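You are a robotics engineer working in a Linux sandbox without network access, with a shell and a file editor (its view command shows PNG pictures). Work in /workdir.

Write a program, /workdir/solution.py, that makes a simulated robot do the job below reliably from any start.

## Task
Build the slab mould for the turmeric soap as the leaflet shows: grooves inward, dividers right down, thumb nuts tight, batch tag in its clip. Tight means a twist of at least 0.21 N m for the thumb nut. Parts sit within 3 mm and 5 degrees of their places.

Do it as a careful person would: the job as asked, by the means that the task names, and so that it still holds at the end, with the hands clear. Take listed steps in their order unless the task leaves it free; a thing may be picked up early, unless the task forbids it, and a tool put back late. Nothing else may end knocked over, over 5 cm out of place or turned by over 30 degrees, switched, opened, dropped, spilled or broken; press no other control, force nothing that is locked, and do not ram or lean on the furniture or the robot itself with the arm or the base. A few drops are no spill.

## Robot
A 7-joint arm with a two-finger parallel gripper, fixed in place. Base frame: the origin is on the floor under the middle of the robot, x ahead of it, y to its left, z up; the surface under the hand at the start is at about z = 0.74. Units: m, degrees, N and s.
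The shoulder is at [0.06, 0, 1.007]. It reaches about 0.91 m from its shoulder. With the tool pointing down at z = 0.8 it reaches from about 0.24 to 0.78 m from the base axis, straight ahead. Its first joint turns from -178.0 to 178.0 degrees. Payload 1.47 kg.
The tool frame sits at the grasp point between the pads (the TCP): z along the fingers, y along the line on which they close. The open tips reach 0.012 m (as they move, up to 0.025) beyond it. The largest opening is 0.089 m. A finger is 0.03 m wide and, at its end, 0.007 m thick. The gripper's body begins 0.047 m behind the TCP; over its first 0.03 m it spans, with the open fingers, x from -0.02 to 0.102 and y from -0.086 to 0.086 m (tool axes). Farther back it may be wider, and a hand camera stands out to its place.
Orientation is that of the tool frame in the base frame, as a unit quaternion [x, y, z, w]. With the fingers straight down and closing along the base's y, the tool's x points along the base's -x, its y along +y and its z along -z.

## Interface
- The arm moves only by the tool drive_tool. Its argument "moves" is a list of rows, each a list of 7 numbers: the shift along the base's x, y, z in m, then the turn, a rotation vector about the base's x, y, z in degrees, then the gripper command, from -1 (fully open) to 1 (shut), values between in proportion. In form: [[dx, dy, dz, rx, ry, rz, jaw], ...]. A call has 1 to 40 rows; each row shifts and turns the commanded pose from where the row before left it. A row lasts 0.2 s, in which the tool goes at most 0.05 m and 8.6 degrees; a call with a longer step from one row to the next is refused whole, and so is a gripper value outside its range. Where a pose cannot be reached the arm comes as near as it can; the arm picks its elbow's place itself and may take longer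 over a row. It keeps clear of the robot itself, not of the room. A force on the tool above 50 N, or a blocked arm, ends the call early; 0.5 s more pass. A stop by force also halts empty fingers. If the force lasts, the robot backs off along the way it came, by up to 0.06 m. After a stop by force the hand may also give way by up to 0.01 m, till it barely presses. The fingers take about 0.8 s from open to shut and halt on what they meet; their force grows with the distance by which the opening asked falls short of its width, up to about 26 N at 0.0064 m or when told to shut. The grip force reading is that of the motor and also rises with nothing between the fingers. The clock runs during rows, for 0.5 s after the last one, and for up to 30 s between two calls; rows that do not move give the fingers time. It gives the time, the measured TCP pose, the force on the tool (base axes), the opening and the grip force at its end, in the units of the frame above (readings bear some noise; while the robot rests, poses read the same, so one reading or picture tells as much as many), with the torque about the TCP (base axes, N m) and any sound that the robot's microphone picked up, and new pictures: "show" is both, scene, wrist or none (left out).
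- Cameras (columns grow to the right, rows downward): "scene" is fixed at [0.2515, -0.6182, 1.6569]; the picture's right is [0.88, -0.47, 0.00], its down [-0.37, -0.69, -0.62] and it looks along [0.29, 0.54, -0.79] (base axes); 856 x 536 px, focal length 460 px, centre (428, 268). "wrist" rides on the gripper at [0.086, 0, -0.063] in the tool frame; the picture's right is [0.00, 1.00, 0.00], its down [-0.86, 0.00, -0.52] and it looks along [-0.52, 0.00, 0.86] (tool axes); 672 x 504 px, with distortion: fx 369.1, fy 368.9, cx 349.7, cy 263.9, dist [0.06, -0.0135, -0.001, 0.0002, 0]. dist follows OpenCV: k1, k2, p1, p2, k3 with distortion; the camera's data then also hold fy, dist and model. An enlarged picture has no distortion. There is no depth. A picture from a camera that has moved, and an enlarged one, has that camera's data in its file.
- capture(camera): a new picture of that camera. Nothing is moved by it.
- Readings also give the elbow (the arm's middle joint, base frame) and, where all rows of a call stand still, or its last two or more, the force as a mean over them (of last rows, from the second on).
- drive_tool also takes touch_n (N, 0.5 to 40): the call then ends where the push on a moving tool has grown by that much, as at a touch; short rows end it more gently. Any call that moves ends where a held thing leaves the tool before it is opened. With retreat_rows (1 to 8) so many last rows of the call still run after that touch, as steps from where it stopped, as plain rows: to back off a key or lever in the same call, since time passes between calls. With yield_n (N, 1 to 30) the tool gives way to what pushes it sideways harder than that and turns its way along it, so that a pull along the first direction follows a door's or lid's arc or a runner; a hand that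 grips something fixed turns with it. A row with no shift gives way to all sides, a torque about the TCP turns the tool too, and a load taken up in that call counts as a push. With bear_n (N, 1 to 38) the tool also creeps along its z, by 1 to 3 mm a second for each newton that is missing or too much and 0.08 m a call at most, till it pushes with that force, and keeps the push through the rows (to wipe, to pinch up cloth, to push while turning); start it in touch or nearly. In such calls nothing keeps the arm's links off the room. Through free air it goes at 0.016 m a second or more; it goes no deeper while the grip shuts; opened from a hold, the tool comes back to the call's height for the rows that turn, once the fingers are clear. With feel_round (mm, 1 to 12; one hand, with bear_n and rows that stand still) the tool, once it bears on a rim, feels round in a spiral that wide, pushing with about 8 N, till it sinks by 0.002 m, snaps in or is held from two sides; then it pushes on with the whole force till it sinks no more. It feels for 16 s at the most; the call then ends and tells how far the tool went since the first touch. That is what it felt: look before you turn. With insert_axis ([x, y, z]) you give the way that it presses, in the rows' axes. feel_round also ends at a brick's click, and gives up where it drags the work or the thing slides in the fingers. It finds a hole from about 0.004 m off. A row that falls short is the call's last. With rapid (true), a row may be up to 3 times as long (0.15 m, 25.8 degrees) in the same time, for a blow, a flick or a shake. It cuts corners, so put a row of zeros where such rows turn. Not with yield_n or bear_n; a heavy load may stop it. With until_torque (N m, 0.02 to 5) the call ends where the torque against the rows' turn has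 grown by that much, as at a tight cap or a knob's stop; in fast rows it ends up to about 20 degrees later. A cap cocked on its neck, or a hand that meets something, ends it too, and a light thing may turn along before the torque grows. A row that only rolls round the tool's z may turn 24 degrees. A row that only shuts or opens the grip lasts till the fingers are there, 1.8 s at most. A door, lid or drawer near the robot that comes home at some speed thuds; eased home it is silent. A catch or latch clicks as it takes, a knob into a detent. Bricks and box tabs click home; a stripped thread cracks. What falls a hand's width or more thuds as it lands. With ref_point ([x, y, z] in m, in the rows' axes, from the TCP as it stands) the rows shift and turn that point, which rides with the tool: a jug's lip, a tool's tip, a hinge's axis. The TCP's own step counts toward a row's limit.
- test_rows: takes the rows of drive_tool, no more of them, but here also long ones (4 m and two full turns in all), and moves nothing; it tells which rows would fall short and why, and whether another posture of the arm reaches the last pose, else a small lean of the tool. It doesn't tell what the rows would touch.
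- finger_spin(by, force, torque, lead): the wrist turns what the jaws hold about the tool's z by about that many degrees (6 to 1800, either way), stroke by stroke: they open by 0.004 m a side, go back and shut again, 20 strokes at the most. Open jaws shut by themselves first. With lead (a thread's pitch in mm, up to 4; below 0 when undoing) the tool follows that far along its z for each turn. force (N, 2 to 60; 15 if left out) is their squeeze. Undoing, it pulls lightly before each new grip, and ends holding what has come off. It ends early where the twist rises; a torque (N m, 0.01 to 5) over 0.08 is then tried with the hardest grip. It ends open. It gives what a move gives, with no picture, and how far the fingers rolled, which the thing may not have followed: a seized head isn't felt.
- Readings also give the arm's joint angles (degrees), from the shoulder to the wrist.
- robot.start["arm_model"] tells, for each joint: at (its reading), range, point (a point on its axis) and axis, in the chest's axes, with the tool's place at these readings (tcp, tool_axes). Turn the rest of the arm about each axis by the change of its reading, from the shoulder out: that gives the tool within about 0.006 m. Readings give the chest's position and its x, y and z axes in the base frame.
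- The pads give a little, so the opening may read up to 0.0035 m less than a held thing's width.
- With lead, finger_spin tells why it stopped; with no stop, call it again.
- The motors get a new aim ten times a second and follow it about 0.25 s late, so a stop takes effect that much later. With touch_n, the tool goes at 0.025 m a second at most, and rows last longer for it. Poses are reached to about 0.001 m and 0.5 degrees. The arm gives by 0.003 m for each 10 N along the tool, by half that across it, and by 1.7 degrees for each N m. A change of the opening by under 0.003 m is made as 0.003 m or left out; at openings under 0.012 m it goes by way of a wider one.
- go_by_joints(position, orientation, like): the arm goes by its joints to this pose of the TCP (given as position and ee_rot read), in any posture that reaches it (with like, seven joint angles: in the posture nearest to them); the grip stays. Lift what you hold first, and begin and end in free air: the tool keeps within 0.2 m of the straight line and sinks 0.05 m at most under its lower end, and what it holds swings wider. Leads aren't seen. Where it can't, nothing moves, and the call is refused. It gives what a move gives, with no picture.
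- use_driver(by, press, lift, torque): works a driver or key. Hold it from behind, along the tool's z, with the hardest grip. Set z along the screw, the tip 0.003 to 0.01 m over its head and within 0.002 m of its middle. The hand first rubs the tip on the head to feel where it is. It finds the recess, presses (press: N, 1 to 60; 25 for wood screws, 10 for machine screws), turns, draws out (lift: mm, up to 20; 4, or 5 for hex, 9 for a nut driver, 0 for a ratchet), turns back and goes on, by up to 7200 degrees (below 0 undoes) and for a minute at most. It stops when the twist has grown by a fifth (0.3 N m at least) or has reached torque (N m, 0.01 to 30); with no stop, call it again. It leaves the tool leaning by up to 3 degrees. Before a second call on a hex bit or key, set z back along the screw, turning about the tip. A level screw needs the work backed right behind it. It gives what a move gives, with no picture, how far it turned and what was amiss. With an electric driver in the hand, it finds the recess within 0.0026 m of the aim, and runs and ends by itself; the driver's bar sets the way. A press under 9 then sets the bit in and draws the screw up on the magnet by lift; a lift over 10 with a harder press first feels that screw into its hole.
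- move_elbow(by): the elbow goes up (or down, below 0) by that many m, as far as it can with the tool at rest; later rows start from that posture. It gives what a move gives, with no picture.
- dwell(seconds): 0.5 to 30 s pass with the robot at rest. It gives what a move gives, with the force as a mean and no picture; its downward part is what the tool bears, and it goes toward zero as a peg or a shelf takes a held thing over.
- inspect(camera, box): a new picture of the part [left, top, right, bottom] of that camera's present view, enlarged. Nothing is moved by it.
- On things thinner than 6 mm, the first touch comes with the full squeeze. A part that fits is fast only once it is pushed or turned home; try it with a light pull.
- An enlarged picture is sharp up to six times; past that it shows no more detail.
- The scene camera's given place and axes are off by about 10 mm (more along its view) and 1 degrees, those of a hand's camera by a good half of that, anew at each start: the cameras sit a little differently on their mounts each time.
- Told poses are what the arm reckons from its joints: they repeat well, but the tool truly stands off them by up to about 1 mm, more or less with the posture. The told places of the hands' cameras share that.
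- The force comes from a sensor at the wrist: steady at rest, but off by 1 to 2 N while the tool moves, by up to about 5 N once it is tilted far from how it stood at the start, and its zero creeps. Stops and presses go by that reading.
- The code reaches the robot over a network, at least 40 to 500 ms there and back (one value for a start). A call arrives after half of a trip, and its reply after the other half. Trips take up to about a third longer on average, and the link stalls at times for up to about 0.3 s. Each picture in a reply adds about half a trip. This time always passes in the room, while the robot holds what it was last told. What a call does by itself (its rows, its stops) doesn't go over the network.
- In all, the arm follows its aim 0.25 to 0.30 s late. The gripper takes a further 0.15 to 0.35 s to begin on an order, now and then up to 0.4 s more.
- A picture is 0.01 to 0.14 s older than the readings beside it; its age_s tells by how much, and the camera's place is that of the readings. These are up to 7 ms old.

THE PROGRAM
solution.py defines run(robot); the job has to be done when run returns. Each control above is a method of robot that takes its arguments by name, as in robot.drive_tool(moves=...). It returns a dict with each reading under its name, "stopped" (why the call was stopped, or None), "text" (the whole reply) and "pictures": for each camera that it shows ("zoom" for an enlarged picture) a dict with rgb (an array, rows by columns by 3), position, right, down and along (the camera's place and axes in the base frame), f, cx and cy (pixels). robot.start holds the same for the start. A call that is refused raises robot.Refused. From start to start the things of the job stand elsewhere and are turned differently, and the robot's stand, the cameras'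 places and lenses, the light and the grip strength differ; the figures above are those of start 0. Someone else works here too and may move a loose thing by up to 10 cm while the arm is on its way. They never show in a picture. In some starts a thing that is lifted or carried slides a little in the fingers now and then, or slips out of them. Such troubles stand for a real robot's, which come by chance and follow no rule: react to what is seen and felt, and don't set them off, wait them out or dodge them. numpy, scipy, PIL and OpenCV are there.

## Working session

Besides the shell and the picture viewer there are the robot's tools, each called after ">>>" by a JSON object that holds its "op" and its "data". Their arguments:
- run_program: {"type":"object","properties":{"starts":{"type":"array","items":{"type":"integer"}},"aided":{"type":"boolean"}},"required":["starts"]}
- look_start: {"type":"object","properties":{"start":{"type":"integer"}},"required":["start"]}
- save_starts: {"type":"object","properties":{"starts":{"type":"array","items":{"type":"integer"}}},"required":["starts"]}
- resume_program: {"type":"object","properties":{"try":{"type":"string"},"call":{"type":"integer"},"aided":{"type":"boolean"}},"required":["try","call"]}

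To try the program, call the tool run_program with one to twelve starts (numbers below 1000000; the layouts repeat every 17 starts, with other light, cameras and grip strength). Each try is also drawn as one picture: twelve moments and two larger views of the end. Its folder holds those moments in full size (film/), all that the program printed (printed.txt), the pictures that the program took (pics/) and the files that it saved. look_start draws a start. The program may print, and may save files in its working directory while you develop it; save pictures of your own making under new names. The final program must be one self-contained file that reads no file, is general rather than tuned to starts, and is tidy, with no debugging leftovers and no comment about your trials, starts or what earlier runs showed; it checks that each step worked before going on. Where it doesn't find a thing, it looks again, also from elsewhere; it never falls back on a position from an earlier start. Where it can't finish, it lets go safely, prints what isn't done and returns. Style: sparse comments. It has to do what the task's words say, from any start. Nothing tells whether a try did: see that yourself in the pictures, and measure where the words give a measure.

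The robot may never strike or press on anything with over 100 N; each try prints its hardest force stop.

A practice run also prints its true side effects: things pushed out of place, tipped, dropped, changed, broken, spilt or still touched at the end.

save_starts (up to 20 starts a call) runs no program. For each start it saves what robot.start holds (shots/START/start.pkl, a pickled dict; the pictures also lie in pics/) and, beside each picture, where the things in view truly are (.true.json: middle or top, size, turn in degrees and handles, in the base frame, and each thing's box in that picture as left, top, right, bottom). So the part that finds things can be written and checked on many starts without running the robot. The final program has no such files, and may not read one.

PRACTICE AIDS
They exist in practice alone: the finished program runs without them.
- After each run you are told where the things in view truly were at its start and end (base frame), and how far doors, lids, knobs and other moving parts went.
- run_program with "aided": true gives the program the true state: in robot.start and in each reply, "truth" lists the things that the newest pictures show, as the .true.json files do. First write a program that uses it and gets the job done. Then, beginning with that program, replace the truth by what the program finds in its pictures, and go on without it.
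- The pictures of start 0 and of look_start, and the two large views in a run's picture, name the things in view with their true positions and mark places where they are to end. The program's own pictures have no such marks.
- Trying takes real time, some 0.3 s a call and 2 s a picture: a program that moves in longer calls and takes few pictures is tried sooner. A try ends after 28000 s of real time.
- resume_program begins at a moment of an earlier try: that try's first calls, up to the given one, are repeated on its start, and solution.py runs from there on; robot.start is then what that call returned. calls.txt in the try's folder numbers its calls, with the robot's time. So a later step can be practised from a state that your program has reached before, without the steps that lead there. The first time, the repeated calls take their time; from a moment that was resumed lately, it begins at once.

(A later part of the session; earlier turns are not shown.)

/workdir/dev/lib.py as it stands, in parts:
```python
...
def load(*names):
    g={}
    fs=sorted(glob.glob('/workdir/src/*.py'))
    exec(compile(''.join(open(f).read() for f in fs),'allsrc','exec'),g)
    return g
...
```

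```bash
cd /workdir && cat src/c_shapes.py src/d_edges.py
```

```text
# ---------------------------------------------------------------- shapes

class Shape:
    """A block with notches and upright holes, in mm: kept as boxes and as points along its edges."""

    def __init__(self, size, cuts=(), holes=(), rounding=0.6, centre=(0, 0, 0)):
        self.half = np.array(size) / 2 * MM
        self.rounding = rounding * MM
        self.edges = np.zeros((0, 4, 3))
        cuts = np.array(cuts, float).reshape(-1, 2, 3) * MM
        grid = [np.unique(np.clip(np.r_[-h, h, cuts[:, :, a].ravel()], -h, h)) for a, h in enumerate(self.half)]
        middles = np.stack(np.meshgrid(*[(g[1:] + g[:-1]) / 2 for g in grid], indexing="ij"), -1)
        full = np.ones(middles.shape[:3], bool)
        for lo, hi in cuts:
            full &= ~((middles > lo) & (middles < hi)).all(-1)
        self.boxes = np.array([[[g[i + k] for g, i in zip(grid, cell)] for k in (0, 1)] for cell in np.argwhere(full)])
        full = np.pad(full, 1)
        for a, b, c in ((0, 1, 2), (1, 2, 0), (2, 0, 1)):
            cells, axes = full.transpose(a, b, c), np.eye(3)[[a, b, c]]
            for i, j, k in np.ndindex(len(grid[a]) - 1, len(grid[b]), len(grid[c])):
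                around = cells[i + 1, j:j + 2, k:k + 2]
                if around.sum() == 1 and grid[a][i + 1] - grid[a][i] > 2.5 * MM:
                    u, v = 1 - 2 * np.argwhere(around)[0]
                    ends = [[s, grid[b][j], grid[c][k]] @ axes for s in grid[a][i:i + 2]]
                    self.add_line(*ends, u * axes[1], v * axes[2])
        for x in holes:
            for side in (-1, 1):
                self.add_ring(np.array([x * MM, 0, side * self.half[2]]), -4 * MM, side * EZ)
        self.edges[:, 0] += np.array(centre) * MM
        self.boxes += np.array(centre) * MM
        self.hull = np.array([[self.boxes[:, 0].min(0), self.boxes[:, 1].max(0)]])

    def add_line(self, a, b, face, other):
        length = norm(b - a)
        n = int(np.clip(np.sqrt(length / MM) * 1.5, 4, 30))
        rows = [[a + s * (b - a), (b - a) / length, face, other] for s in (np.arange(n) + 0.75) / (n + 0.5)]
        self.edges = np.concatenate([self.edges, rows])

    def add_ring(self, centre, radius, face, n=16):
        """A rim round an upright axis; a radius below zero is a hole's."""
        outs = [rot(EZ, 2 * np.pi * k / n) @ EX for k in range(n)]
        rows = [[centre + abs(radius) * out, np.cross(EZ, out), face, np.sign(radius) * out] for out in outs]
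        self.edges = np.concatenate([self.edges, rows])


def grooves(places, width, face):
    return [[(x - width / 2, face - 4, -99), (x + width / 2, 99, 99)] for x in places]


def slots(places, side):
    """Slots to the middle from the top (side 1) or the bottom (side -1), with wider mouths."""
    return [np.sort([(x - half, -99, side * z), (x + half, 99, side * 99)], axis=0)
            for x in places for half, z in ((2.7, -0.5), (3.7, 22.6))]


STUDS = np.array([(-134, -88, 0), (-134, 88, 0), (134, 88, 0), (134, -88, 0)]) * MM
STUD_HEIGHT = 0.073
SHEET = np.array([(-108, -79, 0), (108, -79, 0), (108, 79, 0), (-108, 79, 0)]) * MM
CROSSINGS = (-66, -22, 22, 66)


def base_shape():
    shape = Shape((320, 240, 20), rounding=0, centre=(0, 0, -10))
    shape.edges = shape.edges[:0]
    for a, b in zip(SHEET, np.roll(SHEET, 1, 0)):
        shape.add_line(a, (a + b) / 2, EZ, EZ)
        shape.add_line((a + b) / 2, b, EZ, EZ)
    studs = [[p - [0.003, 0.003, 0], p + [0.003, 0.003, STUD_HEIGHT]] for p in STUDS]
    shape.boxes = shape.hull = np.concatenate([shape.boxes, studs, CLIP.hull])
    return shape


def nut_shape():
    shape = Shape((18, 18, 17))
    shape.edges = shape.edges[:0]
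    shape.add_ring(0.0085 * EZ, 0.0133, EZ, 32)
    shape.add_ring(-0.0045 * EZ, 0.0133, -EZ, 32)
    shape.add_ring(0.0085 * EZ, -0.0033, EZ)
    shape.half = np.array([0.014, 0.014, 0.0085])
    shape.hull = np.array([[-shape.half, shape.half]])
    return shape


CLIP = Shape((35, 13.4, 14), [[(-12.5, -2, -99), (12.5, 2, 99)]], centre=(0, -110.5, 7))
SHAPES = {
    "base": base_shape(),
    "long wall": Shape((292, 18, 50), grooves((-114, 114), 13.4, 9) + grooves(CROSSINGS, 5.4, 9), holes=(-134, 134)),
    "short wall": Shape((164.6, 12, 50), grooves((-27, 27), 5.4, 6)),
    "long divider": Shape((222.6, 4, 50), slots(CROSSINGS, 1), rounding=0.3),
    "cross divider": Shape((164.6, 4, 50), slots((-27, 27), -1), rounding=0.3),
    "clamp bar": Shape((208, 34, 12), holes=(-88, 88)),
    "thumb nut": nut_shape(),
    "batch tag": Shape((50, 3, 82), [[(-99, -9, -99), (-12, 9, 3)], [(12, -9, -99), (99, 9, 3)]]),
}


class Part:
    def __init__(self, kind, T, shape=None):
        self.kind = kind
        self.shape = shape or SHAPES[kind]
        self.T = T
        self.place = None

    @property
    def p(self):
        return self.T[:3, 3]


def gripper_boxes(opening):
    """The fingers, their links and the body, in the tool frame."""
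    y, tip = opening / 2, tip_reach(opening)
    half = np.array([[(-0.015, y, tip - 0.034), (0.015, y + 0.010, tip)],
                     [(-0.016, y, tip - 0.052), (0.016, y + 0.016, tip - 0.034)],
                     [(-0.019, y, tip - 0.075), (0.019, y + 0.030, tip - 0.052)],
                     [(-0.020, 0.0, -0.12), (0.020, y / 2 + 0.052, tip - 0.070)]])
    return np.concatenate([half, np.sort(half * [1, -1, 1], axis=1)])


def fingertips(opening):
    """The outline of the nearly shut fingers, a known target in the tool frame."""
    shape = Shape((1, 1, 1), rounding=0, centre=(0, 0, -200))
    shape.edges = shape.edges[:0]
    for side in (-1, 1):
        for x, inner, outer, top in ((15, 2, 7, 23.4), (10, 8, 13.5, 11.3)):
            corners = [(x, inner, top), (x, outer, top), (x, outer, top - 16)]
            a, b, c = (np.array(corners) * MM + opening / 2 * EY) * [1, side, 1]
            shape.add_line(a, b, EX, EZ)
            shape.add_line(b, c, EX, side * EY)
    return shape


def gap(Ta, a, Tb, b):
    """The least clearance between boxes a at Ta and boxes b at Tb; below zero where they overlap."""
    T = inv(Ta) @ Tb
    R = T[:3, :3]
    apart = apply(T, b.mean(1))[None] - a.mean(1)[:, None]
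    half_a, half_b = (a[:, 1] - a[:, 0])[:, None] / 2, (b[:, 1] - b[:, 0])[None] / 2
    along_a = np.abs(apart) - half_a - half_b @ np.abs(R).T
    along_b = np.abs(apart @ R) - half_b - half_a @ np.abs(R)
    return np.maximum(along_a.max(2), along_b.max(2)).min()


def hand_boxes(opening):
    """All of the hand that may strike something, in the tool frame."""
    y, tip = opening / 2, tip_reach(opening)
    half = np.array([[(-0.015, y, tip - 0.013), (0.015, y + 0.007, tip)],
                     [(-0.015, y, tip - 0.045), (0.015, y + 0.0135, tip - 0.013)],
                     [(-0.018, y, tip - 0.062), (0.018, y + 0.026, tip - 0.045)],
                     [(-0.020, 0.0, -0.090), (0.020, y / 2 + 0.062, -0.040)],
                     [(0.0, 0.0, -0.120), (0.115, 0.030, -0.047)],
                     [(-0.045, 0.0, -0.250), (0.045, 0.050, -0.080)]])
    return np.concatenate([half, np.sort(half * [1, -1, 1], axis=1)])


# ---------------------------------------------------------------- fitting shapes to pictures

CAMERA = pose([0.087, 0, -0.0627], np.array([[0, 1, 0], [-0.8561, 0, -0.5168], [-0.5168, 0, 0.8561]]).T)


class Lens:
    """What all pictures share: the camera's true seat, and the colour of the light."""

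    def __init__(self):
        self.seat = np.eye(4)
        self.cast = np.zeros(2)


class View:
    def __init__(self, picture, tool, opening, lens):
        self.rgb = picture["rgb"].astype(np.float32)
        axes = np.array([picture["right"], picture["down"], picture["along"]]).T
        self.told = pose(picture["position"], Rotation.from_matrix(axes).as_matrix())
        self.f = picture["f"]
        self.centre = np.array([picture["cx"], picture["cy"]]) - 0.5
        self.size = np.array(self.rgb.shape[1::-1])
        self.tool, self.opening, self.lens = tool, opening, lens

    @property
    def camera(self):
        return self.told @ self.lens.seat

    def project(self, P):
        d = apply(inv(self.camera), P)
        return d[..., :2] / np.maximum(d[..., 2:], 1e-3) * self.f + self.centre

    def rays(self, uv):
        return np.concatenate([(uv - self.centre) / self.f, np.ones_like(uv[..., :1])], -1) @ self.camera[:3, :3].T

    def on_plane(self, uv, z):
        d, eye = self.rays(uv), self.camera[:3, 3]
        return eye + d * (z - eye[2]) / np.minimum(d[..., 2:], -1e-3)

    def sample(self, uv, image=None):
        image = self.rgb if image is None else image
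        return cv2.remap(image, uv.astype(np.float32), None, cv2.INTER_LINEAR, borderMode=cv2.BORDER_REPLICATE)

    def behind(self, P, T, boxes, margin=0.0):
        """Which of the points the boxes at T hide."""
        back = inv(T)
        eye = apply(back, self.camera[:3, 3])
        d = apply(back, P) - eye
        t = (boxes + [[-margin], [margin]] - eye) / np.where(np.abs(d) < 1e-9, 1e-9, d)[:, None, None]
        near, far = np.minimum(t[:, :, 0], t[:, :, 1]).max(2), np.maximum(t[:, :, 0], t[:, :, 1]).min(2)
        return ((near < far) & (near < 1) & (far > 0)).any(1)

    def sees(self, P, others=()):
        uv = self.project(P)
        seen = ((uv > 4) & (uv < self.size - 5)).all(1)
        seen[seen] = ~self.behind(P[seen], self.tool, gripper_boxes(self.opening), 0.0008)
        for other in others:
            seen[seen] = ~self.behind(P[seen], other.T, other.shape.hull, -0.0003)
        return seen


class Trace:
    """The edges of a part that one view shows, with the picture's contrast across them."""

    def __init__(self, part, view, others, reach, frame=None):
        frame = part.T if frame is None else frame
        R, camera = part.T[:3, :3], view.camera
        P = apply(part.T, part.shape.edges[:, 0])
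        along, a, b = (part.shape.edges[:, k] @ R.T for k in (1, 2, 3))
        ray = unit(camera[:3, 3] - P)
        facing = np.stack([(a * ray).sum(1), (b * ray).sum(1)])
        keep = (facing.max(0) > 0.1) & (np.abs((along * ray).sum(1)) < 0.97)
        lifted = P + 0.0002 * (a + b)
        if part.kind != "fingers":
            keep[keep] = view.sees(lifted[keep], [other for other in others if other is not part])
        keep[keep] = ~view.behind(lifted[keep], part.T, part.shape.boxes)
        self.n = int(keep.sum())
        if not self.n:
            return
        P, along, a, b, facing = P[keep], along[keep], a[keep], b[keep], facing[:, keep]
        flank = unit(np.cross(along, ray[keep]))
        flank *= np.sign((flank * (a + b)).sum(1, keepdims=True) + 1e-9)
        flank[facing.min(0) > 0] = unit(a + b)[facing.min(0) > 0]
        P = P + part.shape.rounding * (flank - a - b)
        self.local = part.shape.edges[keep]
        self.uv = view.project(P)
        slope = np.stack([view.project(P + 1e-5 * e) - self.uv for e in np.eye(3)], -1) / 1e-5
        tangent = unit(np.einsum("nij,nj->ni", slope, along))
        self.normal = tangent[:, ::-1] * [1, -1]
        outward = np.where((facing[0] > facing[1])[:, None], b, a)
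        self.normal *= np.where(np.einsum("ni,nij,nj->n", self.normal, slope, outward) < 0, -1, 1)[:, None]
        g = np.einsum("ni,nij->nj", self.normal, slope)
        self.by_part = np.hstack([g @ frame[:3, :3], np.cross(P - frame[:3, 3], g) @ frame[:3, :3]])
        self.by_seat = -np.hstack([g @ camera[:3, :3], np.cross(P - camera[:3, 3], g) @ camera[:3, :3]])
        self.steps = np.arange(-reach - 1, reach + 1.1, 0.5)
        across = self.uv[:, None] + self.steps[:, None] * self.normal[:, None]
        self.colours = sum(view.sample(across + s * tangent[:, None]) for s in (-1.5, 0, 1.5)) / 3
        change = self.colours[:, 3:] - self.colours[:, :-3]
        self.steps = self.steps[3:] - 0.75
        self.contrast = norm(change, axis=2)
        relative = self.contrast / (norm(self.colours[:, 3:] + self.colours[:, :-3], axis=2) / 2 + 40)
        self.score = relative ** 2 / (relative ** 2 + 0.07 ** 2)
        self.peaks = np.zeros(self.score.shape, bool)
        self.peaks[:, 1:-1] = (self.contrast[:, 1:-1] >= self.contrast[:, :-2]) & (self.contrast[:, 1:-1] > self.contrast[:, 2:])

    def nearest(self, window):
        """Offset in pixels of the best edge near each point, and how clear it is."""
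        rows = np.arange(self.n)
        worth = self.peaks * self.score * np.exp(-0.5 * (self.steps / window) ** 2)
        k = np.clip(worth.argmax(1), 1, len(self.steps) - 2)
        before, at, after = (self.contrast[rows, k + i] for i in (-1, 0, 1))
        offset = self.steps[k] + 0.25 * (after - before) / np.maximum(2 * at - before - after, 1e-6)
        return offset, self.score[rows, k] * self.peaks[rows, k]

    def votes(self, moves):
        """How well the edges are borne out after each of the small moves."""
        ridge = cv2.GaussianBlur((self.peaks * self.score).astype(np.float32), (9, 1), 1.8) * 4.5
        k = np.rint((moves @ self.by_part.T - self.steps[0]) * 2).astype(int)
        inside = (k >= 0) & (k < len(self.steps))
        return (ridge[np.arange(self.n), np.clip(k, 0, len(self.steps) - 1)] * inside).sum(1)


def traces(group, views, others, reach):
    found = (Trace(part, view, others, reach, group[0].T) for part in group for view in views)
    return [trace for trace in found if trace.n]


def nudge(group, step):
    """Moves parts as one, by a step in the first one's frame."""
    motion = group[0].T @ twist(step) @ inv(group[0].T)
    for part in group:
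        part.T = motion @ part.T


def search(group, views, others, spans):
    """Moves parts to the best place on a grid; spans maps one or two of the six freedoms to a range."""
    found = traces(group, views, others, 1)
    if not found:
        return
    lever = np.percentile(np.abs(np.vstack([trace.by_part for trace in found])), 90, axis=0)
    reach = min(70, 3 + int(sum(lever[k] * span for k, span in spans.items())))
    axes = [np.linspace(-span, span, 2 * int(min(30, lever[k] * span / 1.2 + 1)) + 1) for k, span in spans.items()]
    moves = np.zeros((np.prod([len(axis) for axis in axes]), 6))
    moves[:, list(spans)] = np.stack(np.meshgrid(*axes), -1).reshape(-1, len(axes))
    votes = sum(trace.votes(moves) for trace in traces(group, views, others, reach))
    far = sum((moves[:, k] / span) ** 2 for k, span in spans.items())
    nudge(group, moves[np.argmax(votes - far)])


def refine(group, views, others, spread, lens=None, windows=(2.5, 1.5, 1.0, 1.0)):
    """Least squares on the edges; spread is the doubt in the six freedoms, in mm and degrees.

    With lens, its seat is fitted too. Returns the share of the visible edge points that are borne out, and their number.
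    """
    doubt = np.array(spread) * [MM, MM, MM, DEG, DEG, DEG]
    if lens:
        doubt = np.r_[doubt, [0.01] * 3 + [0.02] * 3]
    total, support, count = np.zeros(len(doubt)), 0.0, 0
    for window in windows:
        reach = int(2 * window + 1)
        found = traces(group, views, others, reach)
        if not found:
            return 0.0, 0
        for view in views if lens else ():
            tips = Trace(Part("fingers", view.tool, fingertips(view.opening)), view, (), reach)
            tips.by_part *= 0
            found.append(tips)
        J = np.vstack([np.hstack([trace.by_part, trace.by_seat]) for trace in found])[:, :len(doubt)] * doubt
        offset, clear = np.hstack([trace.nearest(window) for trace in found])
        step = np.zeros(len(doubt))
        for scale in np.array([1.0, 0.7, 0.5, 0.5]) * window + 0.3:
            weight = clear / (1 + ((offset - J @ step) / scale) ** 2) ** 2
            step = np.linalg.solve(J.T * weight @ J + np.eye(len(doubt)), J.T * weight @ offset - total)
        total += step
        nudge(group, step[:6] * doubt[:6])
        if lens:
            lens.seat = lens.seat @ twist(step[6:] * doubt[6:])
        support = np.mean(np.minimum(1, clear / 0.3) * np.exp(-0.5 * (offset - J @ step) ** 2))
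        count = len(offset)
    return support, count
```

```bash
cd /workdir && cat dev/job1.py dev/lib.py dev/show.py
```

```text
# ---------------------------------------------------------------- the job
import pickle, sys, traceback
np.set_printoptions(precision=2, suppress=True, linewidth=170)
LOG = open('log.txt', 'w')
def log(*a): print(*a, file=LOG, flush=True)
def mm(T): return untwist(T) * [1e3, 1e3, 1e3, 57.3, 57.3, 57.3]
HALF_TURN = pose(R=rot(EZ, np.pi))
ACROSS = rot(EZ, np.pi / 2)
PLACES = {
    "long wall": [pose([0, -0.0884, 0.025]), pose([0, 0.0884, 0.025], rot(EZ, np.pi))],
    "short wall": [pose([0.114, 0, 0.025], ACROSS), pose([-0.114, 0, 0.025], ACROSS.T)],
    "long divider": [pose([0, y * MM, 0.025]) for y in (27, -27)],
    "cross divider": [pose([x * MM, 0, 0.025], ACROSS) for x in CROSSINGS],
    "clamp bar": [pose([x * MM, 0, 0.056], ACROSS) for x in (-134, 134)],
    "thumb nut": [pose(p + 0.0705 * EZ) for p in STUDS],
    "batch tag": [pose([0, -0.1105, 0.041])],
}
ENTRY = {"long wall": .073, "short wall": .05, "long divider": .05, "cross divider": .05, "clamp bar": .023, "thumb nut": .011, "batch tag": .014}
DEPTH = {"clamp bar": .009, "thumb nut": .011, "batch tag": .02}
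KIND = {'long mould wall': 'long wall', 'short mould wall': 'short wall', 'mould base': 'base'}

class Moved(Exception): pass
class Job:
    def __init__(self, robot):
        self.robot, self.arm, self.lens = robot, Arm(robot), Lens()
        self.parts, self.shots = [], []

    def truth(self, tr):
        for t in tr or []:
            k = KIND.get(t['name'], t['name'])
            if k not in SHAPES: continue
            c = np.array(t['centre'], float); yaw = t['yaw'] * DEG
            if k == 'base': c[2] = 0.76
            if k == 'clamp bar': yaw += np.pi / 2
            if k == 'short wall': yaw += 0
            yield Part(k, pose(c, rot(EZ, yaw)))

    def look(self, name=''):
        reply = self.robot.inspect(camera="wrist", box=[0, 0, 672, 504])
        self.tr = reply.get('truth')
        view = View(reply["pictures"]["zoom"], self.arm.T, self.arm.opening, self.lens)
        self.shots.append(dict(reply["pictures"]["zoom"], name=name, T=self.arm.T, w=self.arm.opening, truth=self.tr, seat=self.lens.seat, j=self.arm.reply['joint angles'],
                               parts=[(p.kind, p.T.copy(), p.place) for p in self.parts]))
        for p in self.truth(self.tr):
            if p.kind == 'thumb nut' and sum(q.kind == p.kind for q in self.parts) < 4 and not any(q.kind == p.kind and np.linalg.norm(q.p - p.p) < 0.02 for q in self.parts): self.parts.append(p)
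        return view

    def note(self, what):
        a = self.arm
        log('  %-8s %3.0f' % (what, a.reply['time_s']), 'e', mm(inv(a.aim) @ a.T).round(1), 'F', np.array(a.reply.get('mean force', a.force)) @ a.T[:3, :3], 'M', np.array(a.reply['ft_torque']) @ a.T[:3, :3], 'w%.1f' % (a.opening * 1e3), (a.reply['stopped'] or '')[:34])

    @property
    def mould(self):
        return [self.base] + [p for p in self.parts if p.place is not None]

    def over(self, eye, yaw, lean=0.0):
        return pose(apply(self.base.T, eye), hand(heading(self.base.T[:3, 1]) + yaw, lean)) @ pose(-CAMERA[:3, 3])

    def calibrate(self):
        arm = self.arm
        arm.jaw = jaw_for(0.005)
        arm.move(shifted(arm.aim, [0, 0, 1.1 - arm.aim[2, 3]])); arm.unwind(); arm.elbow_up()
        self.parts = list(self.truth(self.robot.start['truth']))
        base = self.base = [p for p in self.parts if p.kind == 'base'][0]
        views = []
        for eye, yaw, lean in (((0.11, -0.04, 0.22), -110, 0), ((0.1, 0.03, 0.25), -20, 10), ((0, 0, 0.3), 0, 25), ((-0.1, 0.03, 0.25), 20, 10), ((-0.11, -0.04, 0.22), 110, 0)):
            arm.move(self.over(eye, yaw * DEG, lean * DEG), rest=3)
            views.append(self.look('cal'))
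        T0 = base.T.copy()
        for _ in range(2): refine([base], views, self.parts, [5, 5, 3, .1, .1, 2], self.lens, (16, 12, 10, 8, 6, 4, 3))
        q = refine([base], views, self.parts, [5, 5, 3, .1, .1, 2], self.lens)
        log('cal', np.round(q, 2), 'seat', mm(self.lens.seat), 'base', mm(inv(T0) @ base.T), len(self.parts))
        for v in views:
            b = Part('base', base.T.copy()); refine([b], [v], [], [5, 5, 3, 0, 0, 2]); log('    ', mm(inv(base.T) @ b.T))

    def clearance(self, T, opening, part):
        return min(gap(T, hand_boxes(opening), p.T, p.shape.hull) for p in self.parts if p is not part)

    def plan(self, part, places):
        arm, half = self.arm, part.shape.half
        depth = DEPTH.get(part.kind, 0.028)
        best = None
        nut = part.kind == 'thumb nut'
        for flip in np.radians(range(0, 360, 45 if nut else 180)):
            for pitch in np.radians([0] if nut else [0, 10, -10, 20, -20, 30, -30, 40, -40]):
                R = hand(flip, pitch)
                tip = np.array([0, 0, half[2] - depth]) + R[:, 2] * [1, 0, 0] * depth / 2
                G = pose(tip - R[:, 2] * tip_reach(2 * half[1]), R)
                if nut and self.clearance(part.T @ G, .04, part) < .003: continue
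                for i, place in places:
                    for turn in [np.eye(4)] + [HALF_TURN] * ('wall' not in part.kind and 'tag' not in part.kind):
                        if nut: turn = pose(R=rot(EZ, np.pi / 2 - flip))
                        poses = [part.T @ G, self.base.T @ place @ turn @ G]
                        poses += [shifted(T, 0.1 * EZ) for T in poses]
                        if all(arm.reaches(T) for T in poses):
                            cost = abs(pitch) * 4 + max(abs(arm.swivel(T)) for T in poses) + 0.01 * i
                            if best is None or cost < best[0]: best = cost, G, i, turn, pitch
        if best is None: raise Trouble('out of reach')
        log(' plan place', best[2], 'pitch %.0f' % np.degrees(best[4]), 'cost %.2f' % best[0])
        return best[1:4]

    def travel(self, T, z):
        arm = self.arm
        up = shifted(arm.aim, max(0, z - arm.aim[2, 3]) * EZ)
        over = shifted(T, max(0, z - T[2, 3]) * EZ)
        arm.move(up, over, T, rest=3)
        e = mm(inv(arm.aim) @ arm.T)
        if np.abs(e[:3]).max() > 1.8 or np.abs(e[3:]).max() > .7:
            self.note('resync'); arm.aim = arm.T; arm.move(T, rest=3)

    def settle(self, T):
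        arm = self.arm
        for n in range(2):
            e = untwist(inv(arm.T) @ T)
            if abs(e[0]) < 0.0004 and abs(e[1]) + .1 * abs(e[5]) < 0.0004: break
            arm.drive([arm.aim @ twist(e * [1, 1, 0, 0, 0, 1] * .8)] * 3)
        log('  settled', n, mm(inv(T) @ arm.T))

    def fetch(self, part, G):
        arm = self.arm
        width = 2 * part.shape.half[1]
        arm.jaw = jaw_for(width + (0.006 if part.kind == 'clamp bar' else 0.012))
        self.travel(shifted(part.T @ G, 0.075 * EZ), 0.9); arm.elbow_up()
        view = self.look('pre ' + part.kind); T0 = part.T.copy()
        same = [p for p in self.truth(self.tr) if p.kind == part.kind]
        if not any(norm(p.p - part.p) < .004 for p in same):
            log('MOVED?', [(t['centre'], t['yaw'], t['tilt']) for t in self.tr if KIND.get(t['name'], t['name']) == part.kind])
            new = [p for p in same if not any(q.kind == p.kind and norm(q.p - p.p) < .006 for q in self.parts)]
            if new:
                part.T = new[0].T; raise Moved()
        nut = part.kind == 'thumb nut'
        for _ in range(2):
            if nut: search([part], [view], self.parts, {0: .004, 1: .004})
            else: search([part], [view], self.parts, {1: .004, 5: .03}); search([part], [view], self.parts, {0: .004})
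        q = refine([part], [view], self.parts, [4, 4, .3, 0, 0, 0 if nut else 2])
        log(' pre', np.round(q, 2), mm(inv(T0) @ part.T))
        arm.move(shifted(part.T @ G, 0.035 * EZ)); arm.move(part.T @ G, step=.01, touch_n=6)
        arm.grip(0); self.note('gripped')
        part.T = part.T @ twist(untwist(inv(part.T) @ arm.T @ inv(G)) * [0, 1, 0, 1, 0, 1])
        G = inv(part.T) @ arm.T
        arm.move(shifted(arm.aim, .03 * EZ), step=.01, rest=2); self.note('lifted')
        return G

    def target(self, part, place):
        goal = self.base.T @ place
        if part.kind not in ('short wall', 'long divider', 'cross divider'): return goal
        ends = np.array([[-1, 0, 0], [1, 0, 0]]) * part.shape.half
        walls = [p for p in self.mould if 'wall' in p.kind and abs(p.place[:3, 0] @ place[:3, 0]) < .5]
        moved = []
        for end in apply(place, ends):
            wall = min(walls, key=lambda w: np.linalg.norm(w.place[:3, 3] - end))
            moved.append(apply(inv(goal) @ wall.T @ inv(wall.place), end))
        a, b = moved
        log(' target', (a - ends[0]) * 1e3, (b - ends[1]) * 1e3)
        return goal @ pose((a + b) / 2 * [1, 1, 0], rot(EZ, heading(b - a)))

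    def wrench(self):
        r, R = self.arm.reply, self.arm.T[:3, :3]
        return np.r_[np.array(r.get('mean force', r['wrist_force'])), np.array(r['ft_torque']) @ R]

    def fit_in(self, part, G, place):
        arm, entry = self.arm, ENTRY[part.kind]
        nut = part.kind == 'thumb nut'
        self.travel(shifted(self.base.T @ place @ G, (entry + .016) * EZ), 0.865 + part.shape.half[2] + G[2, 3]); self.note('hover')
        view = self.look('hover ' + part.kind)
        part.T = arm.T @ inv(G)
        if arm.opening < 2 * part.shape.half[1] - .003 - .004 * nut:
            log('DROP', [(t['centre'], t['yaw'], t['tilt']) for t in self.tr if KIND.get(t['name'], t['name']) == part.kind]); raise Trouble('drop')
        search([part], [view], self.parts, {0: .004})
        q = refine([part], [view], self.parts, [2, .5, .5, .1, .3, 0 if nut else .3])
        kept, part.T = part.T, arm.T @ inv(G)
        for _ in range(2):
            search([part], [view], self.parts, {2: .012, 4: .1}); search([part], [view], self.parts, {0: .008, 2: .005}); search([part], [view], self.parts, {1: .0015, 5: .01})
        q1 = refine([part], [view], self.parts, [3, .5, 3, .1, 2, 0 if nut else .3])
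        log(' in hand %.2f' % q[0], mm(G @ inv(arm.T) @ kept).round(1), '%.2f' % q1[0], mm(G @ inv(arm.T) @ part.T).round(1), 'SLIP' if q1[0] > q[0] + .12 else '')
        if q1[0] < q[0] + .12: part.T = kept
        G = inv(part.T) @ arm.T
        T0 = self.base.T.copy()
        search(self.mould, [view], self.parts, {0: .003, 1: .003})
        q = refine(self.mould, [view], self.parts, [2, 2, .7, .05, .05, .5])
        log(' mould', np.round(q, 2), mm(inv(T0) @ self.base.T))
        goal = self.target(part, place)
        T = goal @ G
        arm.move(shifted(T, (entry + .008) * EZ), step=.003, rest=3); self.settle(shifted(T, (entry + .008) * EZ))
        arm.drive([arm.aim] * 4); free = self.wrench()
        if nut: return self.screw(part, T, place)
        along, across = goal[:3, 0], goal[:3, 1]
        stop = arm.move(shifted(arm.aim, -.012 * EZ), step=.002, rest=4, touch_n=12)
        for radius in (.0012, .0018, .0024, 0):
            load = self.wrench() - free; log('  entry', load, 'z %.1f' % ((arm.T[2, 3] - T[2, 3] - entry) * 1e3), (stop or '')[:30])
            if not stop and load[2] < .8 and abs(load[4]) < .08 or not radius or part.kind == 'batch tag': break
            a = np.arange(1, 9) * np.pi / 4
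            offs = [radius * (np.sin(t) * across + (1 - np.cos(2 * t)) / 2 * np.sign(np.pi - t) * .7 * along) - .0002 * (k + 1) * EZ for k, t in enumerate(a)]
            path = [shifted(arm.aim, o) for o in offs]
            stop = arm.drive(path + [path[-1]] * 4)
        else:
            pass
        for attempt in range(3):
            arm.move(shifted(arm.aim, (T[2, 3] - .007 - arm.aim[2, 3]) * EZ), step=.005, touch_n=35 if part.kind == 'batch tag' else 10); self.note('insert')
            left = arm.T[2, 3] - T[2, 3]; log('   left %.1f' % (left * 1e3))
            if left < .0015 or part.kind == 'batch tag': break
            arm.drive([shifted(arm.aim, d * across) for d in (.001, .001, -.001, -.001, 0, 0)])
        else:
            self.look('stuck'); log('STUCK')
            if left > .012: raise Trouble('stuck')
        arm.move(shifted(arm.aim, (arm.T[2, 3] - arm.aim[2, 3]) * EZ))
        arm.grip(2 * part.shape.half[1] + .01)
        part.T = goal; part.place = place
        self.overview()

    def screw(self, part, T, place):
        arm = self.arm
        arm.move(shifted(T, .004 * EZ), step=.002, touch_n=4); self.note('on stud'); log('   left %.1f' % ((arm.T[2, 3] - T[2, 3]) * 1e3))
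        for k in range(8):
            r = arm.reply = self.robot.finger_spin(by=1800, lead=1.0, torque=0.3)
            log('  spin', 'left %.1f' % ((arm.T[2, 3] - T[2, 3]) * 1e3), mm(inv(T) @ arm.T), r['joint angles'][6], repr(r['text'][r['text'].find('chest axes'):][-420:]), r['stopped'], [k for k in r if k not in self.robot.start])
            if r['stopped']: break
        arm.aim = arm.T
        self.look('spun')
        arm.grip(.045)
        part.T = self.base.T @ place; part.place = place
        self.overview()

    def overview(self):
        arm = self.arm
        arm.move(shifted(arm.aim, .07 * EZ)); arm.jaw = jaw_for(.005)
        self.travel(self.over((0, -0.01, 0.29), 0, 22 * DEG), .93)
        view = self.look('overview'); T0 = self.base.T.copy()
        search(self.mould, [view], self.parts, {0: .003, 1: .003})
        q = refine(self.mould, [view], self.parts, [2, 2, .7, .05, .05, .5]); log(' over', np.round(q, 2), mm(inv(T0) @ self.base.T))
        out = ''
        for p in self.mould:
            q = refine([p], [view], self.parts, [1, 1, 0, 0, 0, 0 if p.kind == 'thumb nut' else .4])
            if p is not self.base: out += ' %s%s(%.1f,%.1f,%.1f|%.2f)' % (p.kind[0], p.kind.split()[1][0], *mm(inv(self.base.T @ p.place) @ p.T)[[0, 1, 5]], q[0])
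        log('  ', out[-100:])

    def build(self, kinds):
        for kind in kinds:
            places = list(enumerate(PLACES[kind]))
            while places:
                loose = [p for p in self.parts if p.kind == kind and p.place is None]
                part = min(loose, key=lambda p: np.linalg.norm(p.p - self.base.p))
                log('#', kind, part.p * 1e3)
                G, i, turn = self.plan(part, places)
                try: G = self.fetch(part, G)
                except Moved: continue
                self.fit_in(part, G, PLACES[kind][i] @ turn)
                places = [p for p in places if p[0] != i]

def run(robot):
    job = Job(robot)
    try:
        job.calibrate()
        job.build(list(PLACES))
    except Exception:
        log(traceback.format_exc())
    pickle.dump(job.shots, open('shots.pkl', 'wb'))
import sys, pickle, glob
sys.path.insert(0,'/workdir')
import numpy as np, cv2
def load(*names):
    g={}
    fs=sorted(glob.glob('/workdir/src/*.py'))
    exec(compile(''.join(open(f).read() for f in fs),'allsrc','exec'),g)
    return g
globals().update(load())
np.set_printoptions(precision=2,suppress=True,linewidth=170)
def save(name,im): cv2.imwrite(name,np.ascontiguousarray(im[...,::-1]))
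def tile(ims,nc):
    h=max(i.shape[0] for i in ims); w=max(i.shape[1] for i in ims)
    W=np.zeros((h*((len(ims)+nc-1)//nc),w*nc,3),np.uint8)
    for k,i in enumerate(ims): W[h*(k//nc):h*(k//nc)+i.shape[0],w*(k%nc):w*(k%nc)+i.shape[1]]=i
    return W
KIND={'long mould wall':'long wall','short mould wall':'short wall','mould base':'base'}
def truth_parts(tr):
    out=[]
    for t in tr:
        k=KIND.get(t['name'],t['name'])
        if k not in SHAPES: continue
        c=np.array(t['centre'],float); yaw=t['yaw']*DEG
        if k=='base': c[2]=0.76
        if k=='clamp bar': yaw+=np.pi/2
        p=Part(k,pose(c,rot(EZ,yaw))); p.tilt=t.get('tilt',0); p.true=p.T.copy(); out.append(p)
    return out
def load_run(path):
    S=pickle.load(open(path+'/shots.pkl','rb')); lens=Lens()
    V={s['name']:View(s,s['T'],s['w'],lens) for s in S}
    parts=[]
    for s in S:
        for p in truth_parts(s['truth'] or []):
            if not any(q.kind==p.kind and np.linalg.norm(q.p-p.p)<0.005 for q in parts): parts.append(p)
    return V,parts,lens
def overlay(view,parts,others=None,scale=1,gain=1):
    im=cv2.resize(np.clip(view.rgb*gain,0,255).astype(np.uint8),None,fx=scale,fy=scale,interpolation=cv2.INTER_CUBIC)
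    for p in parts:
        t=Trace(p,view,parts if others is None else others,3)
        if not t.n: continue
        o,c=t.nearest(1.0)
        for uv,oo,cc in zip(t.uv,o,c):
            q=(uv+.5)*scale-.5
            cv2.circle(im,(int(round(q[0])),int(round(q[1]))),1 if scale>1 else 0,(0,255,0) if cc>.3 and abs(oo)<1 else (255,0,0),-1)
    return im
def mm(T): return untwist(T)*[1e3,1e3,1e3,57.3,57.3,57.3]
def shot_view(s):
    lens=Lens(); lens.seat=s['seat']; return View(s,s['T'],s['w'],lens)
def shot_parts(s):
    out=[]
    for k,T,pl in s['parts']:
        p=Part(k,T.copy()); p.place=pl; out.append(p)
    return out
from lib import *
run=sys.argv[1]; S=pickle.load(open('runs/'+run+'/shots.pkl','rb'))
if len(sys.argv)==2: print([(i,s['name']) for i,s in enumerate(S)]); sys.exit()
ims=[]
for a in sys.argv[2:]:
    s=S[int(a.rstrip('o'))]; lens=Lens(); lens.seat=s['seat']; v=View(s,s['T'],s['w'],lens); im=s['rgb'].copy()
    if a.endswith('o'): im=overlay(v,[Part(k,T) for k,T,_ in s['parts']])
    cv2.putText(im,a+' '+s['name'],(5,15),0,.5,(255,0,255)); ims.append(im)
save('/tmp/m.png',tile(ims,2 if len(ims)<5 else 3))
```

```bash
cd /workdir; cat dev/e4.py; cat dev/t7.py; ls runs; python dev/show.py 007_start17
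```

```text
import pickle
CAM = pose([0.087, 0, -0.0627], np.array([[0, 1, 0], [-0.8561, 0, -0.5168], [-0.5168, 0, 0.8561]]).T)
def aimed(arm, eye, target, yaw):
    eye = np.array(eye, float)
    for _ in range(60):
        along = unit(np.array(target) - eye)
        right = rot(EZ, yaw) @ -EY
        right = unit(right - (right @ along) * along)
        T = pose(eye, np.array([right, np.cross(along, right), along]).T) @ inv(CAM)
        if arm.stretch(T) < 0.62: break
        eye[:2] -= 0.01 * unit(eye[:2] - arm.shoulder[:2])
    return T
def run(robot):
    arm = Arm(robot); shots = []; arm.jaw = jaw_for(0.005)
    def shot(name):
        z = robot.inspect(camera='wrist', box=[0, 0, 672, 504])
        tr = z.get('truth'); z = z['pictures']['zoom']
        z.update(name=name, T=arm.T, w=arm.opening, truth=tr); shots.append(z)
        0 and print(name, arm.reply['time_s'], np.round(untwist(inv(arm.aim) @ arm.T) * [1e3,1e3,1e3,57,57,57], 1), arm.reply['joint angles'], arm.reply['stopped'])
    b = [t for t in robot.start['truth'] if t['name'] == 'mould base'][0]
    B = pose([*b['centre'][:2], 0.76], rot(EZ, b['yaw'] * DEG))
    arm.move(shifted(arm.aim, [0, 0, 1.1 - arm.aim[2, 3]])); arm.unwind(); arm.elbow_up()
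    for i, az in enumerate([-35, 10, 55]):
        T = pose(arm.shoulder * [1, 1, 0] + rot(EZ, az * DEG) @ [0.42, 0, 1.15], hand(az * DEG, 40 * DEG))
        arm.move(T, rest=2)
        shot('h%d' % i)
    fwd = heading(B[:3, 1])
    for i, x in enumerate([-0.48, -0.33, -0.2]):
        t = apply(B, [x * 0.5 - 0.18, 0, 0.02]); e = apply(B, [x, -0.04, 0.36])
        arm.elbow_up(); arm.move(aimed(arm, e, t, fwd), rest=2); shot('l%d' % i)
    for i, (e, yaw) in enumerate([((0, 0, 0.22), 90), ((0.15, -0.1, 0.36), 80), ((0, 0.1, 0.3), 0), ((-0.12, -0.1, 0.25), -85), ((0, -0.05, 0.42), -90)]):
        arm.elbow_up(); arm.move(aimed(arm, apply(B, e), B[:3, 3], fwd + yaw * DEG), rest=2); shot('c%d' % i)
    for i, x in enumerate([0.2, 0.33, 0.48]):
        t = apply(B, [x * 0.5 + 0.17, 0, 0.02]); e = apply(B, [x, -0.02, 0.36])
        arm.elbow_up(); arm.move(aimed(arm, e, t, fwd), rest=2); shot('r%d' % i)
    pickle.dump(shots, open('shots.pkl', 'wb'))
from lib import *
from collections import defaultdict
rng=np.random.default_rng(0)
ALL=defaultdict(list); CAL={}
def feat(c): l=np.log(c+4); return np.stack([l[...,0]-l[...,1],l[...,2]-l[...,1],l.mean(-1)],-1)
for st in (17,19,20,21,24,26,28,32,14):
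    V,parts,lens=load_run('runs/00%d_start%d'%(6 if st==14 else 7,st))
    base=[p for p in parts if p.kind=='base'][0]
    vs=[V['c%d'%i] for i in range(5)]
    for _ in range(2): refine([base],vs,parts,[5,5,3,0,0,2],lens if st!=14 or 1 else None,(16,12,10,8,6,4,3))
    refine([base],vs,parts,[5,5,3,0,0,2],lens); CAL[st]=(lens.seat,base.T)
    def samp(P,nrm,v,own=None):
        ok=v.sees(P+nrm*.001,parts if own is None else [q for q in parts if q is not own])&(unit(v.camera[:3,3]-P)@nrm>.3)
        return v.sample(v.project(P[ok])[None])[0] if ok.sum()>3 else np.zeros((0,3))
    S=defaultdict(list); expo=[]
    for n,v in V.items():
        u=rng.uniform(-1,1,(200,3))
        c=samp(apply(base.T,u*[.1,.07,0]),EZ,v); S['sheet'].append(c)
        c=samp(apply(base.T,u*[.15,.012,0]+[0,.1,0]),EZ,v); S['base'].append(c)
        if len(c)>50: expo.append(np.median(c.mean(1)))
        S['table'].append(samp(apply(base.T,u*[.15,.01,0]+[0,.14,-.02]),EZ,v))
        for p in parts:
            if p is base or p.tilt: continue
            h=p.shape.half
            if p.kind=='clamp bar': S['tray'].append(samp(apply(p.T,u*[.008,.01,0]+[-.125,0,-.006]),EZ,v))
            if h[1]>.003: S[p.kind+' top'].append(samp(apply(p.T,u*h*[.6,.4,0]+[0,-h[1]*.3,h[2]]),EZ,v,p))
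            for s in (-1,1):
                if p.kind!='thumb nut': S[p.kind+' side'].append(samp(apply(p.T,u*h*[.8,0,.3]+[0,s*h[1],h[2]*.5]),s*p.T[:3,1],v,p))
    ref=np.median(feat(np.vstack(S['base'])),0); sh=np.vstack(S['sheet'])
    print(st,'base',ref,'sheet',np.median(sh,0),'sheet-base',np.median(feat(sh),0)-ref,'expo',np.round([min(expo),max(expo)]))
    for k,c in S.items():
        c=np.vstack(c)
        if len(c): ALL[k].append(np.percentile(feat(c)-ref,[10,50,90],axis=0))
pickle.dump(CAL,open('dev/cal.pkl','wb'))
for k,a in ALL.items():
    a=np.array(a); print('%-20s'%k,'med',a[:,1].mean(0),'sd',a[:,1].std(0),'lo',a[:,0].min(0),'hi',a[:,2].max(0))
002_start5
003_start6
004_start6
005_start0
005_start11
005_start14
005_start15
005_start2
005_start3
005_start4
005_start7
005_start9
006_start14
007_start17
007_start19
007_start20
007_start21
007_start24
007_start26
007_start28
007_start32
008_start1
009_start1
009_start13
010_start1
010_start13
011_start1
011_start13
011_start5
011_start6
[(0, 'h0'), (1, 'h1'), (2, 'h2'), (3, 'l0'), (4, 'l1'), (5, 'l2'), (6, 'c0'), (7, 'c1'), (8, 'c2'), (9, 'c3'), (10, 'c4'), (11, 'r0'), (12, 'r1'), (13, 'r2')]
```

View /workdir/start0/pics/000_scene.png

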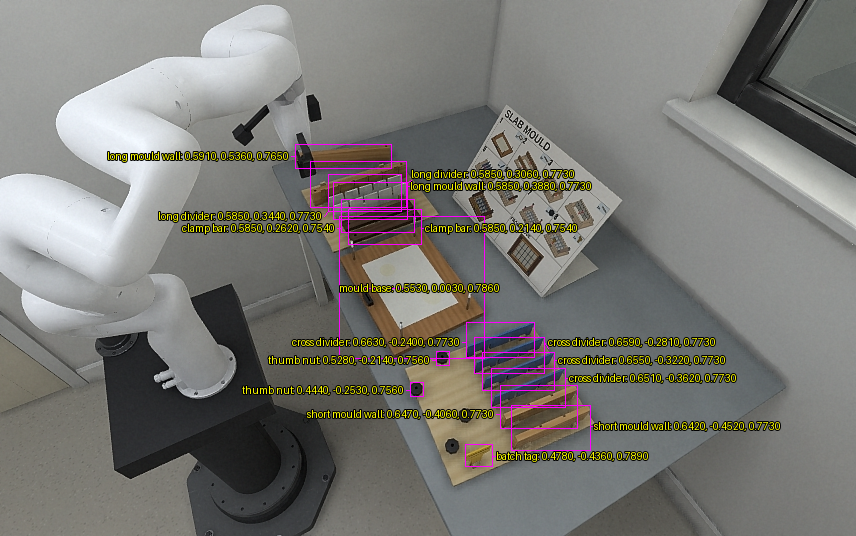

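```bash
cd /workdir && python dev/show.py 007_start21 0 1 2 3 4 5 11 12 13 && python - <<'E'
import pickle,numpy as np
L=pickle.load(open('/workdir/dev/layouts.pkl','rb'))
print(type(L), len(L)); 
k=list(L)[0] if isinstance(L,dict) else 0
print(L[k][:3])
E
```

```text
Traceback (most recent call last):
  File "/workdir/dev/show.py", line 6, in <module>
    s=S[int(a.rstrip('o'))]; lens=Lens(); lens.seat=s['seat']; v=View(s,s['T'],s['w'],lens); im=s['rgb'].copy()
                                                    ~^^^^^^^^
KeyError: 'seat'
```

View /tmp/m.png

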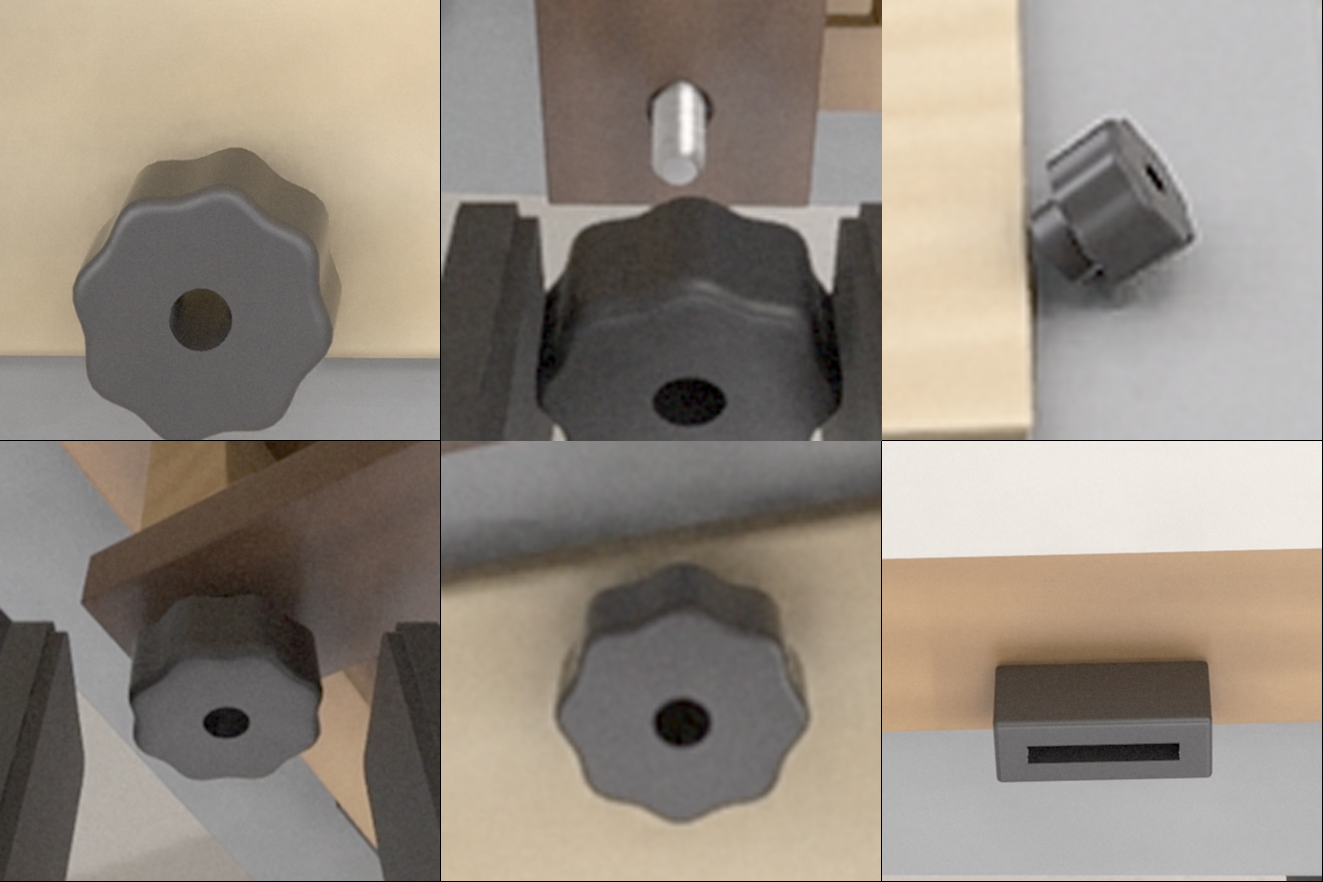

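```bash
cd /workdir && sed -i "s/lens.seat=s\['seat'\]; v=View/lens.seat=s.get('seat',np.eye(4)); v=View/" dev/show.py && python dev/show.py 007_start21 0 1 2 3 4 5 11 12 13 && python - <<'E'
import pickle,numpy as np
L=pickle.load(open('/workdir/dev/layouts.pkl','rb'))
print(type(L), len(L)); 
k=list(L)[0] if isinstance(L,dict) else 0
print(L[k][:3])
E
```

```text
<class 'dict'> 17
[{'name': 'batch tag', 'centre': [0.478, -0.436, 0.789], 'yaw': -6.0, 'tilt': 0.0, 'size': [0.05, 0.003, 0.082]}, {'name': 'clamp bar', 'centre': [0.585, 0.262, 0.754], 'yaw': -90.0, 'tilt': 0.0, 'size': [0.034, 0.208, 0.012]}, {'name': 'clamp bar', 'centre': [0.585, 0.214, 0.754], 'yaw': -90.0, 'tilt': 0.0, 'size': [0.034, 0.208, 0.012]}]
```

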